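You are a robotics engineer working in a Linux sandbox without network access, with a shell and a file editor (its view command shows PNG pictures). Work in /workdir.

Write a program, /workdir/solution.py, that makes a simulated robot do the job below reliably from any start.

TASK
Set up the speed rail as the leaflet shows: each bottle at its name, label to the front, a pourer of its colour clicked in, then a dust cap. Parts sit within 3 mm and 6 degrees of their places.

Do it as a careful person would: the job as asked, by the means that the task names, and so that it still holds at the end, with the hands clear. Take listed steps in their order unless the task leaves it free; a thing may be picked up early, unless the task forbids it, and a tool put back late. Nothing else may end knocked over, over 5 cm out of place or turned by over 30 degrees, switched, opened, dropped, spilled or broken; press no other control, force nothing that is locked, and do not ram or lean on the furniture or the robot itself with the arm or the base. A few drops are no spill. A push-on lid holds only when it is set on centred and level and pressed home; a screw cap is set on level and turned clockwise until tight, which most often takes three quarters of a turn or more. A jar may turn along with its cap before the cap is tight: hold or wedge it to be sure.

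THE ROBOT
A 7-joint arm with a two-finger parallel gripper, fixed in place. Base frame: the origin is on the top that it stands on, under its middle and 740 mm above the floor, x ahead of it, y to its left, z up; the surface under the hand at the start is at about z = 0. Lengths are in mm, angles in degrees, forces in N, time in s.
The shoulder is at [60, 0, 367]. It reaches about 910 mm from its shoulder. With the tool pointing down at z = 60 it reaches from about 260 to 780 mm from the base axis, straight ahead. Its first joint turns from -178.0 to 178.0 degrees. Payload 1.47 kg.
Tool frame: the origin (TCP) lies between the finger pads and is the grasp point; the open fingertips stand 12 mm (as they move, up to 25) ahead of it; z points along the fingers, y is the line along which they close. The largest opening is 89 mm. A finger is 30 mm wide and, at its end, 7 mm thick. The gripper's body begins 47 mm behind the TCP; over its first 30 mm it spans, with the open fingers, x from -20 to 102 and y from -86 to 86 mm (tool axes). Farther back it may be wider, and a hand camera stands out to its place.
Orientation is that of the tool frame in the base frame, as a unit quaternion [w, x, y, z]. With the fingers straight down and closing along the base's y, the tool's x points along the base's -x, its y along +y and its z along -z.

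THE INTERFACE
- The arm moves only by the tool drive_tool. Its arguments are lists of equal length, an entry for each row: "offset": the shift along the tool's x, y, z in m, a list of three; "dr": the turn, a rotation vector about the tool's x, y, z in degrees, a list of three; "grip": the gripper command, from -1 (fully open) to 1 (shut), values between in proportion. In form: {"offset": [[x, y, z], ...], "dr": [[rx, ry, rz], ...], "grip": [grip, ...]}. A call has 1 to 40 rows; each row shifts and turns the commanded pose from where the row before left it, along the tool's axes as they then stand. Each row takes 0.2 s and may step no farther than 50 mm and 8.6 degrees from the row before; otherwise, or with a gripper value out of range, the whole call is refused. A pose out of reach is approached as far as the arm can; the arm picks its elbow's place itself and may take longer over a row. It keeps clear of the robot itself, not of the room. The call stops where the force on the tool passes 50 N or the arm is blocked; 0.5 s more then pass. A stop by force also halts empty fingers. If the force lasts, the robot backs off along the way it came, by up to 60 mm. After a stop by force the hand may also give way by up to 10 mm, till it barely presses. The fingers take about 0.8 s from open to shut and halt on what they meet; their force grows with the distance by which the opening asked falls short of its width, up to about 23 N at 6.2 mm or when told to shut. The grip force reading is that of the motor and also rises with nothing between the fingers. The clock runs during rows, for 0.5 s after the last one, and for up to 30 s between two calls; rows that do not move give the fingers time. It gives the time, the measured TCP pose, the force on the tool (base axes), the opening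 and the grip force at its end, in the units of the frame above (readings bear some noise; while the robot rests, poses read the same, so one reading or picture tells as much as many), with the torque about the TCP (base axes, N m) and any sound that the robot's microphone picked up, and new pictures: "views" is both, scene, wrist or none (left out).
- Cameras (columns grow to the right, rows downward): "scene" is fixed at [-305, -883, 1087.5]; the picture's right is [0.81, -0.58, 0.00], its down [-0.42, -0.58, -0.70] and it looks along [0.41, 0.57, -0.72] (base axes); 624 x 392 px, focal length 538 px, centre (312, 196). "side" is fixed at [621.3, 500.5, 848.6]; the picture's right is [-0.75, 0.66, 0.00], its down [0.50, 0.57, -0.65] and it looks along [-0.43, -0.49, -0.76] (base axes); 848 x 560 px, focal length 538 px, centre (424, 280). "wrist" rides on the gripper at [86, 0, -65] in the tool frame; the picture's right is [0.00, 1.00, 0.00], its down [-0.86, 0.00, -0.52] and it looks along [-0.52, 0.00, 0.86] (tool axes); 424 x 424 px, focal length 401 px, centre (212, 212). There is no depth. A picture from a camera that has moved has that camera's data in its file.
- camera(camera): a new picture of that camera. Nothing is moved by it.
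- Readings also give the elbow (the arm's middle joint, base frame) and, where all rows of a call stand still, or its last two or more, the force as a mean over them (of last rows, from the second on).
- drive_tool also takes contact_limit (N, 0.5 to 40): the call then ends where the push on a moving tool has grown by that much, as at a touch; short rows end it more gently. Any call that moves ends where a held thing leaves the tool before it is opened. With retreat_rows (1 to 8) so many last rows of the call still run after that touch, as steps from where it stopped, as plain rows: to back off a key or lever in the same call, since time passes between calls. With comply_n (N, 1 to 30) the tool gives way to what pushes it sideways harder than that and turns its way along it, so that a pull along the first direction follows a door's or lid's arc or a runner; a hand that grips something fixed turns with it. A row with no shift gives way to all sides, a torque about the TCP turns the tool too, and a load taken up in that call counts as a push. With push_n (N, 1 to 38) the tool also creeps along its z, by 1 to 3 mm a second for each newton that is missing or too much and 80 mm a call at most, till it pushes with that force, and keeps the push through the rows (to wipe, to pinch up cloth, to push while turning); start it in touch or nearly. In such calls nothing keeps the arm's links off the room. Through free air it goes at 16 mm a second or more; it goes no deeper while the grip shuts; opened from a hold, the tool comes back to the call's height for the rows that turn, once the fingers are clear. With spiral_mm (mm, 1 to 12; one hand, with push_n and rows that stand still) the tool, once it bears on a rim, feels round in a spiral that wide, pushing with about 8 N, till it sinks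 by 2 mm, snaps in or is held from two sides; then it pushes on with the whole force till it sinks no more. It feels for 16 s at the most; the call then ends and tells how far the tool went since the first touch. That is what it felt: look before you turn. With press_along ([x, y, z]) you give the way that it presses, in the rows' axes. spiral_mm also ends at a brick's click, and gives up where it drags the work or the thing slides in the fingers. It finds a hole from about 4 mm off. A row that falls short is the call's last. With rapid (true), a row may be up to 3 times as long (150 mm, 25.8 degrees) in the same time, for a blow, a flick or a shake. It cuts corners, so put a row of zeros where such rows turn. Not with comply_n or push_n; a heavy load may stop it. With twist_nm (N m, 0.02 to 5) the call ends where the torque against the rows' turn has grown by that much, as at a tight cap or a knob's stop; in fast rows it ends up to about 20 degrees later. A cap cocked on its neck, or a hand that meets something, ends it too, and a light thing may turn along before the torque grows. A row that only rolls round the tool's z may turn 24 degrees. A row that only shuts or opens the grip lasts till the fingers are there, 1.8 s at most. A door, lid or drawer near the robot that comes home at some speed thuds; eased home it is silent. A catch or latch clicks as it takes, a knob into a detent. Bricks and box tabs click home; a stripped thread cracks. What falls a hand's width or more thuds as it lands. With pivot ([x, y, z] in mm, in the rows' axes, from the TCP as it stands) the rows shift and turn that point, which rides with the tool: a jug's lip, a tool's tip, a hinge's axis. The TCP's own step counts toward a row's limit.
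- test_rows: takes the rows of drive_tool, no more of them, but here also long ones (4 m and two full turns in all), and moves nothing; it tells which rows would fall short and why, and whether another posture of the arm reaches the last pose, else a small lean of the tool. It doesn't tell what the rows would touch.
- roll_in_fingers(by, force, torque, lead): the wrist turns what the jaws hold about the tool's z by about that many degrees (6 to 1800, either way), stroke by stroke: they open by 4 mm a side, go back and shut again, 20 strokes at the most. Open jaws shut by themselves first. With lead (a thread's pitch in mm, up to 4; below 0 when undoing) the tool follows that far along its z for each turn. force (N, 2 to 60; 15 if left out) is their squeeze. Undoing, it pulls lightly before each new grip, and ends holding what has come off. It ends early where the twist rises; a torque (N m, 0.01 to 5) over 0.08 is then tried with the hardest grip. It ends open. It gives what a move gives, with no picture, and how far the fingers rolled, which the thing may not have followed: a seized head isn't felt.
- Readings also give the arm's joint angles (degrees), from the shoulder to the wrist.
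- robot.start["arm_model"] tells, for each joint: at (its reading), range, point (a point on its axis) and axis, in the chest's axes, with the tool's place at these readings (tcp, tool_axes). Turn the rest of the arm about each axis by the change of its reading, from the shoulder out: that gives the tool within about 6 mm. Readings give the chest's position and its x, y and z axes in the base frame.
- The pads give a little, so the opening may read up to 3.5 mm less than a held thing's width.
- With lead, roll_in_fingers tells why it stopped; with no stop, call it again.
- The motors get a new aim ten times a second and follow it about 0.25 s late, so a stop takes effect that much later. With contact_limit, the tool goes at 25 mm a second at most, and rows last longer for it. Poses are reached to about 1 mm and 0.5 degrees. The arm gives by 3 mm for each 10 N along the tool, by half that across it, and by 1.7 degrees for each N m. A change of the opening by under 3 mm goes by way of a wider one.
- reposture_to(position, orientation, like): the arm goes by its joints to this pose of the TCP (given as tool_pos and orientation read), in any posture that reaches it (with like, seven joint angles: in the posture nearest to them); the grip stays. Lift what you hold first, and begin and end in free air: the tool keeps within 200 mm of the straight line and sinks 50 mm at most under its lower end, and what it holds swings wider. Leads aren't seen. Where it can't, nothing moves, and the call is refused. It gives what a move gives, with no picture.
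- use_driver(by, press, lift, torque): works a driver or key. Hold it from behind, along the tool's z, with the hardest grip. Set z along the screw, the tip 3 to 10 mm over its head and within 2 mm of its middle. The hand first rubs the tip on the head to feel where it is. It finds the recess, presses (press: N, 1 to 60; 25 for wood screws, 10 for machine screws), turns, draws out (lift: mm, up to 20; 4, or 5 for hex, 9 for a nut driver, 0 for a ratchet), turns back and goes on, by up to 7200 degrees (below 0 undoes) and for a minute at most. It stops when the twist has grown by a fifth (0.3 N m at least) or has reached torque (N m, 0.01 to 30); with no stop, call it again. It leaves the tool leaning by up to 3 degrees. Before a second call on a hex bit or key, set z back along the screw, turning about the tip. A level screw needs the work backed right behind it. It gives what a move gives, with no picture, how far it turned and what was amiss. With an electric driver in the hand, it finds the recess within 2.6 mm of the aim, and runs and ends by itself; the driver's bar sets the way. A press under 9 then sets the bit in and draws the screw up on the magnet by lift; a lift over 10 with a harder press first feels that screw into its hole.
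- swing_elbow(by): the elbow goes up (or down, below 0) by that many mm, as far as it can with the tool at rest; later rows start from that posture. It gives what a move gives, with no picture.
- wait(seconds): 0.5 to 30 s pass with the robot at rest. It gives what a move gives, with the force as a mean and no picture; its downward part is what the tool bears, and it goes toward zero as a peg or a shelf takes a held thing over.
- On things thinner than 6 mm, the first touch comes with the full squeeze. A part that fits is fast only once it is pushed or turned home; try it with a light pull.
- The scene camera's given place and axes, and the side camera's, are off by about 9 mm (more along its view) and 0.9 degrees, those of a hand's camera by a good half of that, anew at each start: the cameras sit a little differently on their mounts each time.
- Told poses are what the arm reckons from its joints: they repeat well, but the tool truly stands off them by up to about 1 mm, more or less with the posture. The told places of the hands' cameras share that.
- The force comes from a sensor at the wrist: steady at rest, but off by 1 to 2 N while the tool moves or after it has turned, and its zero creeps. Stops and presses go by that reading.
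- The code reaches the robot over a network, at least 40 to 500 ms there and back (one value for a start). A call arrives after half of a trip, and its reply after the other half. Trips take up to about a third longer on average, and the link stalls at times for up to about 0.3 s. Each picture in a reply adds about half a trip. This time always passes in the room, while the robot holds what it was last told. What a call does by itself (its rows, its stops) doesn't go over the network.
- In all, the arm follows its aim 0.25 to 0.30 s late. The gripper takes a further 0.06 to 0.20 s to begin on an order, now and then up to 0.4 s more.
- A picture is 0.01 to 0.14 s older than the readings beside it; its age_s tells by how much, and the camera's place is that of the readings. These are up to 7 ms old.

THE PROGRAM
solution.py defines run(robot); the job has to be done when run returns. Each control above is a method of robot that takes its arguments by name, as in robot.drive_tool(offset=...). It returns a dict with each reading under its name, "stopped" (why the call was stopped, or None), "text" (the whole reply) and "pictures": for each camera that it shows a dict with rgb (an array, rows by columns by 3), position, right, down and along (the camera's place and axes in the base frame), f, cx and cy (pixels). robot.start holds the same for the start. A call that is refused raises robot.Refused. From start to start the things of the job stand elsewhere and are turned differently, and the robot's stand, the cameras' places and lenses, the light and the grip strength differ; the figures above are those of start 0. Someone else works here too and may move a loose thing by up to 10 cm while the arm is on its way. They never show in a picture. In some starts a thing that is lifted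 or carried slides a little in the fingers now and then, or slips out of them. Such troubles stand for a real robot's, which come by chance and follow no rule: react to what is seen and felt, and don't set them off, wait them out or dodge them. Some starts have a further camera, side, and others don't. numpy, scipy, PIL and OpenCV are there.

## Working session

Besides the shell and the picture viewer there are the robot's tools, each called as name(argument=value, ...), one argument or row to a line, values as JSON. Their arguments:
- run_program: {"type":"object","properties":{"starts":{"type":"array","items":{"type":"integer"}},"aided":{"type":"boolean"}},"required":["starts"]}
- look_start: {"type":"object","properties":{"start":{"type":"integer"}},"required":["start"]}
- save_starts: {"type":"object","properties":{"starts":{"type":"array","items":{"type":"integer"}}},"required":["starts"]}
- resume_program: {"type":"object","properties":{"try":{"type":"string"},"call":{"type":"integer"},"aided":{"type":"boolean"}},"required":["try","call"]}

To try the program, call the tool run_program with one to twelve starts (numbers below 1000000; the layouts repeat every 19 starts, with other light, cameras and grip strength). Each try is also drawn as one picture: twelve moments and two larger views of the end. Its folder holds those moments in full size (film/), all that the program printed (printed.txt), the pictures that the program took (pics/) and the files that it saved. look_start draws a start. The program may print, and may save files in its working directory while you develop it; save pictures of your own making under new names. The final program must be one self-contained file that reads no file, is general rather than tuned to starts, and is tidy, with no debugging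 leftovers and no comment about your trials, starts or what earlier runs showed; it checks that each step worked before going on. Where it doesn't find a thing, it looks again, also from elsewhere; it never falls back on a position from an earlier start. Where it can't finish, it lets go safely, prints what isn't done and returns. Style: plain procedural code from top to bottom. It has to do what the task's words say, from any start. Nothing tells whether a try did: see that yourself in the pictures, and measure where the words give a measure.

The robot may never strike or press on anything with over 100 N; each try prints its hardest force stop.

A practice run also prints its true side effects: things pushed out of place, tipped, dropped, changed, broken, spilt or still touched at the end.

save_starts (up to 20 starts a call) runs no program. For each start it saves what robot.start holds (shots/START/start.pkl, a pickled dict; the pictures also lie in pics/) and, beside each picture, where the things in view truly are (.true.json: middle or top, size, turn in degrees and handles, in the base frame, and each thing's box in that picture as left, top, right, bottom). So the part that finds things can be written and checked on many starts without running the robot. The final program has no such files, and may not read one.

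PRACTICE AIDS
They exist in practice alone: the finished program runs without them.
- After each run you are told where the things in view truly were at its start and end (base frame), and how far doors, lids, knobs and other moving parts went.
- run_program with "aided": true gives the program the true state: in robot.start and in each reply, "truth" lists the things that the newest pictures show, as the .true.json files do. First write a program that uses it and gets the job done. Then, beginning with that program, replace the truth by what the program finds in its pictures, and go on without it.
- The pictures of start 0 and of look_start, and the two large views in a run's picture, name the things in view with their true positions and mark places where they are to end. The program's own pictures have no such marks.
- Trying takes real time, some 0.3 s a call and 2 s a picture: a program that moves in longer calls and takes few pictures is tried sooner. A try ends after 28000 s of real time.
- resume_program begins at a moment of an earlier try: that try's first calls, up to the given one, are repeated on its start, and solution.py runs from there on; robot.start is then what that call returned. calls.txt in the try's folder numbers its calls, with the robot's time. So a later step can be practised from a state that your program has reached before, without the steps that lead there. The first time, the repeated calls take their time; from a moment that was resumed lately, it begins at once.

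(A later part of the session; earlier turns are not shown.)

run_program(
  starts=[19,21,22,24,30,31,32,35],
  aided=true,
)

```text
start 19: the program ran to its end; ended at 197 s after 90 calls; force stops 0; side effects: none; picture: runs/012_start19/film.png
truly, at the start (base frame, mm): speed rail middle [253.0, -99.0, 21.0], turned -88.0 degrees; cola syrup bottle middle [287.0, 180.0, 78.0], turned -76.0 degrees; dust cap middle [246.0, -575.0, 33.0], turned 161.0 degrees; orange syrup bottle middle [69.0, -249.0, 78.0], turned -124.0 degrees; dust cap middle [279.0, 296.0, 33.0], turned -170.0 degrees; berry syrup bottle middle [422.0, 179.0, 78.0], turned -112.0 degrees; dust cap middle [325.0, 289.0, 33.0], turned -79.0 degrees; lime syrup bottle middle [288.0, -379.0, 78.0], turned -60.0 degrees; dust cap middle [291.0, -550.0, 33.0], turned -82.0 degrees; tonic syrup bottle middle [385.0, -367.0, 78.0], turned -89.0 degrees; dust cap middle [350.0, -542.0, 33.0], turned -82.0 degrees; lemon syrup bottle middle [120.0, 336.0, 24.0], turned 175.0 degrees; dust cap middle [384.0, 300.0, 33.0], turned -79.0 degrees; brown pourer middle [224.0, -505.0, 37.0], turned -172.0 degrees; orange pourer middle [374.0, 352.0, 37.0], turned -169.0 degrees; red pourer middle [256.0, 329.0, 37.0], turned -169.0 degrees
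truly, at the end (base frame, mm): speed rail middle [253.0, -99.0, 21.0], turned -88.0 degrees; cola syrup bottle middle [287.0, 180.0, 78.0], turned -76.0 degrees; dust cap middle [246.0, -575.0, 33.0], turned 161.0 degrees; orange syrup bottle middle [69.0, -249.0, 78.0], turned -124.0 degrees; dust cap middle [279.0, 296.0, 33.0], turned -170.0 degrees; berry syrup bottle middle [422.0, 179.0, 78.0], turned -112.0 degrees; dust cap middle [325.0, 289.0, 33.0], turned -79.0 degrees; lime syrup bottle middle [288.0, -379.0, 78.0], turned -60.0 degrees; dust cap middle [291.0, -550.0, 33.0], turned -82.0 degrees; tonic syrup bottle middle [385.0, -367.0, 78.0], turned -89.0 degrees; dust cap middle [350.0, -542.0, 33.0], turned -82.0 degrees; lemon syrup bottle middle [120.0, 336.0, 24.0], turned 175.0 degrees; dust cap middle [384.0, 300.0, 33.0], turned -79.0 degrees; brown pourer middle [224.0, -505.0, 37.0], turned -172.0 degrees; orange pourer middle [374.0, 352.0, 37.0], turned -169.0 degrees; red pourer middle [256.0, 329.0, 37.0], turned -169.0 degrees
Nothing is done: the rail was not found.

start 21: the program ran to its end; ended at 736 s after 475 calls; force stops 0; side effects: none; picture: runs/012_start21/film.png
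truly, at the start (base frame, mm): speed rail middle [242.0, 99.0, 21.0], turned -106.0 degrees; cola syrup bottle middle [291.0, 372.0, 78.0], turned -73.0 degrees; dust cap middle [151.0, -332.0, 33.0], turned -105.0 degrees; orange syrup bottle middle [166.0, -182.0, 78.0], turned -111.0 degrees; dust cap middle [278.0, 475.0, 33.0], turned -85.0 degrees; berry syrup bottle middle [433.0, 370.0, 78.0], turned -106.0 degrees; dust cap middle [322.0, 488.0, 33.0], turned -42.0 degrees; lime syrup bottle middle [283.0, -182.0, 78.0], turned -97.0 degrees; dust cap middle [209.0, -347.0, 33.0], turned -105.0 degrees; tonic syrup bottle middle [426.0, -163.0, 78.0], turned -96.0 degrees; dust cap middle [255.0, -379.0, 33.0], turned 134.0 degrees; lemon syrup bottle middle [188.0, 370.0, 78.0], turned -94.0 degrees; dust cap middle [398.0, 485.0, 33.0], turned -85.0 degrees; brown pourer middle [165.0, -280.0, 37.0], turned 165.0 degrees; orange pourer middle [394.0, 538.0, 37.0], turned -175.0 degrees; red pourer middle [274.0, 528.0, 37.0], turned -175.0 degrees
truly, at the end (base frame, mm): speed rail middle [242.0, 99.0, 21.0], turned -106.0 degrees; cola syrup bottle middle [294.0, 271.0, 84.0], turned -106.0 degrees; orange syrup bottle middle [273.0, 202.0, 84.0], turned -106.0 degrees; dust cap middle [232.0, 65.0, 195.0], turned -150.0 degrees; berry syrup bottle middle [251.0, 133.0, 84.0], turned -105.0 degrees; dust cap middle [251.0, 134.0, 195.0], turned -119.0 degrees; lime syrup bottle middle [232.0, 64.0, 84.0], turned -106.0 degrees; dust cap middle [212.0, -4.0, 195.0], turned -55.0 degrees; tonic syrup bottle middle [211.0, -5.0, 84.0], turned -105.0 degrees; dust cap middle [255.0, -379.0, 33.0], turned 134.0 degrees; lemon syrup bottle middle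 [190.0, -74.0, 84.0], turned -106.0 degrees; dust cap middle [273.0, 202.0, 195.0], turned -156.0 degrees; orange pourer middle [273.0, 202.0, 175.0], turned 48.0 degrees; red pourer middle [251.0, 133.0, 175.0], turned 102.0 degrees; green pourer middle [232.0, 64.0, 175.0], turned -158.0 degrees; blue pourer middle [211.0, -5.0, 175.0], turned -151.0 degrees
No pourer for cola is to be seen.
Not done: cola pourer, cola cap

start 22: the program ran to its end; ended at 844 s after 498 calls; force stops 0; side effects: none; picture: runs/012_start22/film.png
truly, at the start (base frame, mm): speed rail middle [252.0, 103.0, 21.0], turned -102.0 degrees; cola syrup bottle middle [287.0, 380.0, 78.0], turned -76.0 degrees; dust cap middle [227.0, -326.0, 33.0], turned 66.0 degrees; orange syrup bottle middle [172.0, -177.0, 78.0], turned -101.0 degrees; dust cap middle [237.0, 519.0, 33.0], turned -109.0 degrees; berry syrup bottle middle [386.0, 354.0, 78.0], turned -92.0 degrees; dust cap middle [294.0, 500.0, 33.0], turned -109.0 degrees; lime syrup bottle middle [267.0, -182.0, 78.0], turned -61.0 degrees; dust cap middle [266.0, -346.0, 33.0], turned -116.0 degrees; tonic syrup bottle middle [352.0, -173.0, 78.0], turned -115.0 degrees; dust cap middle [303.0, -379.0, 33.0], turned -153.0 degrees; lemon syrup bottle middle [88.0, 393.0, 78.0], turned -117.0 degrees; dust cap middle [350.0, 480.0, 33.0], turned -109.0 degrees; brown pourer middle [235.0, -273.0, 37.0], turned 154.0 degrees; orange pourer middle [368.0, 530.0, 37.0], turned 161.0 degrees; red pourer middle [255.0, 570.0, 37.0], turned 161.0 degrees
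truly, at the end (base frame, mm): speed rail middle [252.0, 103.0, 21.0], turned -102.0 degrees; cola syrup bottle middle [291.0, 279.0, 84.0], turned -102.0 degrees; dust cap middle [228.0, -4.0, 195.0], turned 108.0 degrees; orange syrup bottle middle [276.0, 208.0, 84.0], turned -102.0 degrees; dust cap middle [275.0, 209.0, 195.0], turned 166.0 degrees; berry syrup bottle middle [260.0, 138.0, 84.0], turned -102.0 degrees; dust cap middle [260.0, 139.0, 195.0], turned 172.0 degrees; lime syrup bottle middle [243.0, 67.0, 84.0], turned -102.0 degrees; dust cap middle [211.0, -74.0, 195.0], turned -69.0 degrees; tonic syrup bottle middle [228.0, -3.0, 84.0], turned -101.0 degrees; dust cap middle [291.0, 279.0, 195.0], turned -105.0 degrees; lemon syrup bottle middle [212.0, -73.0, 84.0], turned -103.0 degrees; dust cap middle [242.0, 68.0, 195.0], turned 178.0 degrees; brown pourer middle [291.0, 279.0, 175.0], turned -140.0 degrees; orange pourer middle [276.0, 208.0, 175.0], turned 52.0 degrees; red pourer middle [260.0, 138.0, 175.0], turned 76.0 degrees
The speed rail is set up.

start 24: the program crashed; ended at 95 s after 51 calls; force stops 0; side effects: none; picture: runs/012_start24/film.png
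truly, at the start (base frame, mm): speed rail middle [266.0, 95.0, 21.0], turned -93.0 degrees; cola syrup bottle middle [289.0, 385.0, 78.0], turned -70.0 degrees; dust cap middle [224.0, -363.0, 33.0], turned -86.0 degrees; orange syrup bottle middle [130.0, -198.0, 78.0], turned -78.0 degrees; dust cap middle [289.0, 475.0, 33.0], turned 123.0 degrees; berry syrup bottle middle [443.0, 381.0, 78.0], turned -99.0 degrees; dust cap middle [365.0, 476.0, 33.0], turned -101.0 degrees; lime syrup bottle middle [287.0, -180.0, 78.0], turned -59.0 degrees; dust cap middle [283.0, -359.0, 33.0], turned -86.0 degrees; tonic syrup bottle middle [388.0, -175.0, 78.0], turned 149.0 degrees; dust cap middle [343.0, -355.0, 33.0], turned -86.0 degrees; lemon syrup bottle middle [72.0, 365.0, 78.0], turned -156.0 degrees; dust cap middle [424.0, 464.0, 33.0], turned -101.0 degrees; brown pourer middle [220.0, -310.0, 37.0], turned -176.0 degrees; orange pourer middle [434.0, 517.0, 37.0], turned 169.0 degrees; red pourer middle [316.0, 539.0, 37.0], turned 169.0 degrees
truly, at the end (base frame, mm): speed rail middle [266.0, 95.0, 21.0], turned -93.0 degrees; cola syrup bottle middle [289.0, 385.0, 78.0], turned -70.0 degrees; dust cap middle [224.0, -363.0, 33.0], turned -86.0 degrees; orange syrup bottle middle [130.0, -198.0, 78.0], turned -78.0 degrees; dust cap middle [289.0, 475.0, 33.0], turned 123.0 degrees; berry syrup bottle middle [443.0, 381.0, 78.0], turned -99.0 degrees; dust cap middle [365.0, 476.0, 33.0], turned -101.0 degrees; lime syrup bottle middle [287.0, -180.0, 78.0], turned -59.0 degrees; dust cap middle [283.0, -359.0, 33.0], turned -86.0 degrees; tonic syrup bottle middle [388.0, -175.0, 78.0], turned 149.0 degrees; dust cap middle [343.0, -355.0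, 33.0], turned -86.0 degrees; lemon syrup bottle middle [72.0, 365.0, 78.0], turned -156.0 degrees; dust cap middle [424.0, 464.0, 33.0], turned -101.0 degrees; brown pourer middle [220.0, -310.0, 37.0], turned -176.0 degrees; orange pourer middle [434.0, 517.0, 37.0], turned 169.0 degrees; red pourer middle [316.0, 539.0, 37.0], turned 169.0 degrees
Traceback (most recent call last):
  File "solution.py", line 1230, in run
    if not measure_room(robot):
           ~~~~~~~~~~~~^^^^^^^
  File "solution.py", line 841, in measure_room
    close = [look_at(robot, target, distance, [back + aside], lean)
             ~~~~~~~^^^^^^^^^^^^^^^^^^^^^^^^^^^^^^^^^^^^^^^^^^^^^^^
  File "solution.py", line 810, in look_at
    travel(robot, places[best], rotations[best])
    ~~~~~~^^^^^^^^^^^^^^^^^^^^^^^^^^^^^^^^^^^^^^
  File "solution.py", line 792, in travel
    raise RuntimeError('the arm did not get to its goal')
RuntimeError: the arm did not get to its goal

start 30: the program ran to its end; ended at 798 s after 503 calls; force stops 0; side effects: none; picture: runs/012_start30/film.png
truly, at the start (base frame, mm): speed rail middle [259.0, -125.0, 21.0], turned -132.0 degrees; cola syrup bottle middle [472.0, 66.0, 78.0], turned -121.0 degrees; dust cap middle [-48.0, -436.0, 33.0], turned -135.0 degrees; orange syrup bottle middle [-3.0, -259.0, 78.0], turned -143.0 degrees; dust cap middle [526.0, 150.0, 33.0], turned -118.0 degrees; berry syrup bottle middle [507.0, -31.0, 78.0], turned -140.0 degrees; dust cap middle [595.0, 113.0, 33.0], turned -41.0 degrees; lime syrup bottle middle [76.0, -330.0, 78.0], turned -104.0 degrees; dust cap middle [-5.0, -478.0, 33.0], turned -135.0 degrees; tonic syrup bottle middle [190.0, -421.0, 78.0], turned -96.0 degrees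; dust cap middle [37.0, -520.0, 33.0], turned -135.0 degrees; lemon syrup bottle middle [383.0, 161.0, 78.0], turned -141.0 degrees; dust cap middle [632.0, 94.0, 33.0], turned -118.0 degrees; brown pourer middle [-11.0, -398.0, 37.0], turned 135.0 degrees; orange pourer middle [657.0, 141.0, 37.0], turned 152.0 degrees; red pourer middle [551.0, 197.0, 37.0], turned 152.0 degrees
truly, at the end (base frame, mm): speed rail middle [259.0, -125.0, 21.0], turned -132.0 degrees; cola syrup bottle middle [381.0, 9.0, 84.0], turned -133.0 degrees; dust cap middle [236.0, -153.0, 195.0], turned -75.0 degrees; orange syrup bottle middle [332.0, -44.0, 84.0], turned -131.0 degrees; dust cap middle [284.0, -98.0, 195.0], turned -178.0 degrees; berry syrup bottle middle [284.0, -99.0, 84.0], turned -132.0 degrees; dust cap middle [139.0, -260.0, 195.0], turned -82.0 degrees; lime syrup bottle middle [235.0, -153.0, 84.0], turned -131.0 degrees; dust cap middle [188.0, -206.0, 195.0], turned -79.0 degrees; tonic syrup bottle middle [187.0, -205.0, 84.0], turned -133.0 degrees; dust cap middle [382.0, 9.0, 195.0], turned -94.0 degrees; lemon syrup bottle middle [139.0, -260.0, 84.0], turned -132.0 degrees; dust cap middle [333.0, -45.0, 195.0], turned -171.0 degrees; brown pourer middle [381.0, 9.0, 175.0], turned -165.0 degrees; orange pourer middle [332.0, -44.0, 175.0], turned 57.0 degrees; red pourer middle [284.0, -99.0, 175.0], turned 93.0 degrees
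lemon cap: the cap slipped out of the fingers
The speed rail is set up.

start 31: the program ran to its end; ended at 737 s after 448 calls; force stops 0; side effects: none; picture: runs/012_start31/film.png
truly, at the start (base frame, mm): speed rail middle [252.0, -101.0, 21.0], turned -91.0 degrees; cola syrup bottle middle [299.0, 188.0, 78.0], turned -77.0 degrees; dust cap middle [146.0, -515.0, 33.0], turned -115.0 degrees; orange syrup bottle middle [130.0, -284.0, 78.0], turned -145.0 degrees; dust cap middle [260.0, 259.0, 33.0], turned -85.0 degrees; berry syrup bottle middle [401.0, 169.0, 78.0], turned -131.0 degrees; dust cap middle [320.0, 265.0, 33.0], turned -85.0 degrees; lime syrup bottle middle [287.0, -380.0, 78.0], turned -63.0 degrees; dust cap middle [201.0, -541.0, 33.0], turned -115.0 degrees; tonic syrup bottle middle [364.0, -264.0, 78.0], turned 141.0 degrees; dust cap middle [265.0, -575.0, 33.0], turned 130.0 degrees; lemon syrup bottle middle [180.0, 180.0, 78.0], turned -124.0 degrees; dust cap middle [380.0, 270.0, 33.0], turned -85.0 degrees; brown pourer middle [168.0, -467.0, 37.0], turned 155.0 degrees; orange pourer middle [375.0, 323.0, 37.0], turned -175.0 degrees; red pourer middle [255.0, 312.0, 37.0], turned -175.0 degrees
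truly, at the end (base frame, mm): speed rail middle [252.0, -101.0, 21.0], turned -91.0 degrees; cola syrup bottle middle [254.0, 79.0, 84.0], turned -92.0 degrees; dust cap middle [250.0, -137.0, 195.0], turned -38.0 degrees; orange syrup bottle middle [251.0, 7.0, 84.0], turned -90.0 degrees; dust cap middle [252.0, 7.0, 195.0], turned -140.0 degrees; berry syrup bottle middle [252.0, -64.0, 84.0], turned -91.0 degrees; dust cap middle [250.0, -64.0, 195.0], turned -133.0 degrees; lime syrup bottle middle [251.0, -137.0, 84.0], turned -91.0 degrees; dust cap middle [252.0, -209.0, 195.0], turned -37.0 degrees; tonic syrup bottle middle [252.0, -209.0, 84.0], turned -92.0 degrees; dust cap middle [247.0, -281.0, 195.0], turned 164.0 degrees; lemon syrup bottle middle [248.0, -282.0, 84.0], turned -93.0 degrees; dust cap middle [254.0, 79.0, 195.0], turned -127.0 degrees; brown pourer middle [254.0, 79.0, 175.0], turned -133.0 degrees; orange pourer middle [251.0, 7.0, 175.0], turned 124.0 degrees; red pourer middle [252.0, -64.0, 175.0], turned 130.0 degrees
The speed rail is set up.

start 32: the program ran to its end; ended at 963 s after 631 calls; force stops 0; side effects: none; picture: runs/012_start32/film.png
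truly, at the start (base frame, mm): speed rail middle [258.0, -5.0, 21.0], turned -86.0 degrees; cola syrup bottle middle [287.0, 280.0, 78.0], turned -76.0 degrees; dust cap middle [183.0, -426.0, 33.0], turned -117.0 degrees; orange syrup bottle middle [132.0, -238.0, 78.0], turned -117.0 degrees; dust cap middle [234.0, 402.0, 33.0], turned -106.0 degrees; berry syrup bottle middle [396.0, 266.0, 78.0], turned -105.0 degrees; dust cap middle [271.0, 385.0, 33.0], turned -167.0 degrees; lime syrup bottle middle [287.0, -280.0, 78.0], turned -59.0 degrees; dust cap middle [232.0, -465.0, 33.0], turned -74.0 degrees; tonic syrup bottle middle [387.0, -254.0, 78.0], turned -95.0 degrees; dust cap middle [290.0, -480.0, 33.0], turned -117.0 degrees; lemon syrup bottle middle [118.0, 282.0, 78.0], turned -120.0 degrees; dust cap middle [349.0, 368.0, 33.0], turned -106.0 degrees; brown pourer middle [207.0, -379.0, 37.0], turned 153.0 degrees; orange pourer middle [364.0, 419.0, 37.0], turned 164.0 degrees; red pourer middle [249.0, 453.0, 37.0], turned 164.0 degrees
truly, at the end (base frame, mm): speed rail middle [258.0, -5.0, 21.0], turned -86.0 degrees; cola syrup bottle middle [246.0, 175.0, 84.0], turned -86.0 degrees; dust cap middle [261.0, -41.0, 195.0], turned -29.0 degrees; orange syrup bottle middle [251.0, 103.0, 84.0], turned -86.0 degrees; dust cap middle [266.0, -114.0, 195.0], turned -169.0 degrees; berry syrup bottle middle [255.0, 30.0, 84.0], turned -85.0 degrees; dust cap middle [252.0, 104.0, 195.0], turned 71.0 degrees; lime syrup bottle middle [260.0, -41.0, 84.0], turned -82.0 degrees; dust cap middle [271.0, -186.0, 195.0], turned 2.0 degrees; tonic syrup bottle middle [265.0, -113.0, 84.0], turned -86.0 degrees; dust cap middle [290.0, -480.0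, 33.0], turned -117.0 degrees; lemon syrup bottle middle [270.0, -186.0, 84.0], turned -87.0 degrees; dust cap middle [256.0, 30.0, 195.0], turned -157.0 degrees; brown pourer middle [207.0, -379.0, 37.0], turned 153.0 degrees; orange pourer middle [251.0, 103.0, 175.0], turned 48.0 degrees; red pourer middle [255.0, 30.0, 175.0], turned 83.0 degrees
No pourer for cola is to be seen.
Not done: cola pourer, cola cap

start 35: the program ran to its end; ended at 1003 s after 552 calls; force stops 0; side effects: none; picture: runs/012_start35/film.png
truly, at the start (base frame, mm): speed rail middle [262.0, -102.0, 21.0], turned -90.0 degrees; cola syrup bottle middle [289.0, 185.0, 78.0], turned -71.0 degrees; dust cap middle [263.0, -517.0, 33.0], turned -103.0 degrees; orange syrup bottle middle [68.0, -330.0, 78.0], turned -139.0 degrees; dust cap middle [198.0, 260.0, 33.0], turned -91.0 degrees; berry syrup bottle middle [374.0, 149.0, 78.0], turned -51.0 degrees; dust cap middle [240.0, 265.0, 33.0], turned -133.0 degrees; lime syrup bottle middle [367.0, -281.0, 78.0], turned -61.0 degrees; dust cap middle [307.0, -517.0, 33.0], turned 96.0 degrees; tonic syrup bottle middle [397.0, -384.0, 78.0], turned -68.0 degrees; dust cap middle [380.0, -544.0, 33.0], turned -103.0 degrees; lemon syrup bottle middle [-35.0, 429.0, 24.0], turned 155.0 degrees; dust cap middle [322.0, 268.0, 33.0], turned -33.0 degrees; brown pourer middle [275.0, -466.0, 37.0], turned 167.0 degrees; orange pourer middle [319.0, 310.0, 37.0], turned 179.0 degrees; red pourer middle [199.0, 313.0, 37.0], turned 179.0 degrees
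truly, at the end (base frame, mm): speed rail middle [262.0, -102.0, 21.0], turned -90.0 degrees; cola syrup bottle middle [263.0, 78.0, 84.0], turned -91.0 degrees; dust cap middle [262.0, -139.0, 195.0], turned -73.0 degrees; orange syrup bottle middle [261.0, 5.0, 84.0], turned -91.0 degrees; dust cap middle [261.0, -68.0, 195.0], turned -152.0 degrees; berry syrup bottle middle [261.0, -68.0, 84.0], turned -90.0 degrees; dust cap middle [262.0, 4.0, 195.0], turned -151.0 degrees; lime syrup bottle middle [262.0, -139.0, 84.0], turned -90.0 degrees; dust cap middle [261.0, -210.0, 195.0], turned 150.0 degrees; tonic syrup bottle middle [261.0, -210.0, 84.0], turned -91.0 degrees; dust cap middle [260.0, -283.0, 195.0], turned -104.0 degrees; lemon syrup bottle middle [260.0, -283.0, 84.0], turned -93.0 degrees; dust cap middle [322.0, 268.0, 33.0], turned -33.0 degrees; brown pourer middle [275.0, -466.0, 37.0], turned 167.0 degrees; orange pourer middle [261.0, 5.0, 175.0], turned 100.0 degrees; red pourer middle [261.0, -68.0, 175.0], turned 130.0 degrees
No pourer for cola is to be seen.
Not done: cola pourer, cola cap
```

```bash
cd /workdir; ls; ls dev runs | head -120; wc -l dev/p*.py
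```

```text
__pycache__
dev
pics
runs
shots
solution.py
start0
tmp
dev:
base.py
build.sh
c1.py
c2.py
c3.py
c4.py
chk.py
e1.py
e2.py
e3.py
hooks.py
mont.py
off.py
p0_head.py
p1_vision.py
p2_motion.py
p3_steps.py
shots.py
t1.py
t10.py
t2.py
t3.py
t4.py
t5.py
t6.py
t7.py
t8.py
t9.py
vis.py

runs:
002_start1
003_start0
004_start0
005_start1
006_start1
007_start1
008_start0
008_start11
008_start2
008_start8
009_start12
009_start13
009_start14
009_start16
009_start17
009_start4
009_start6
010_start0
010_start3
010_start7
010_start9
011_start0
011_start1
012_start19
012_start21
012_start22
012_start24
012_start30
012_start31
012_start32
012_start35
  169 dev/p0_head.py
  425 dev/p1_vision.py
  219 dev/p2_motion.py
  426 dev/p3_steps.py
 1239 total
```

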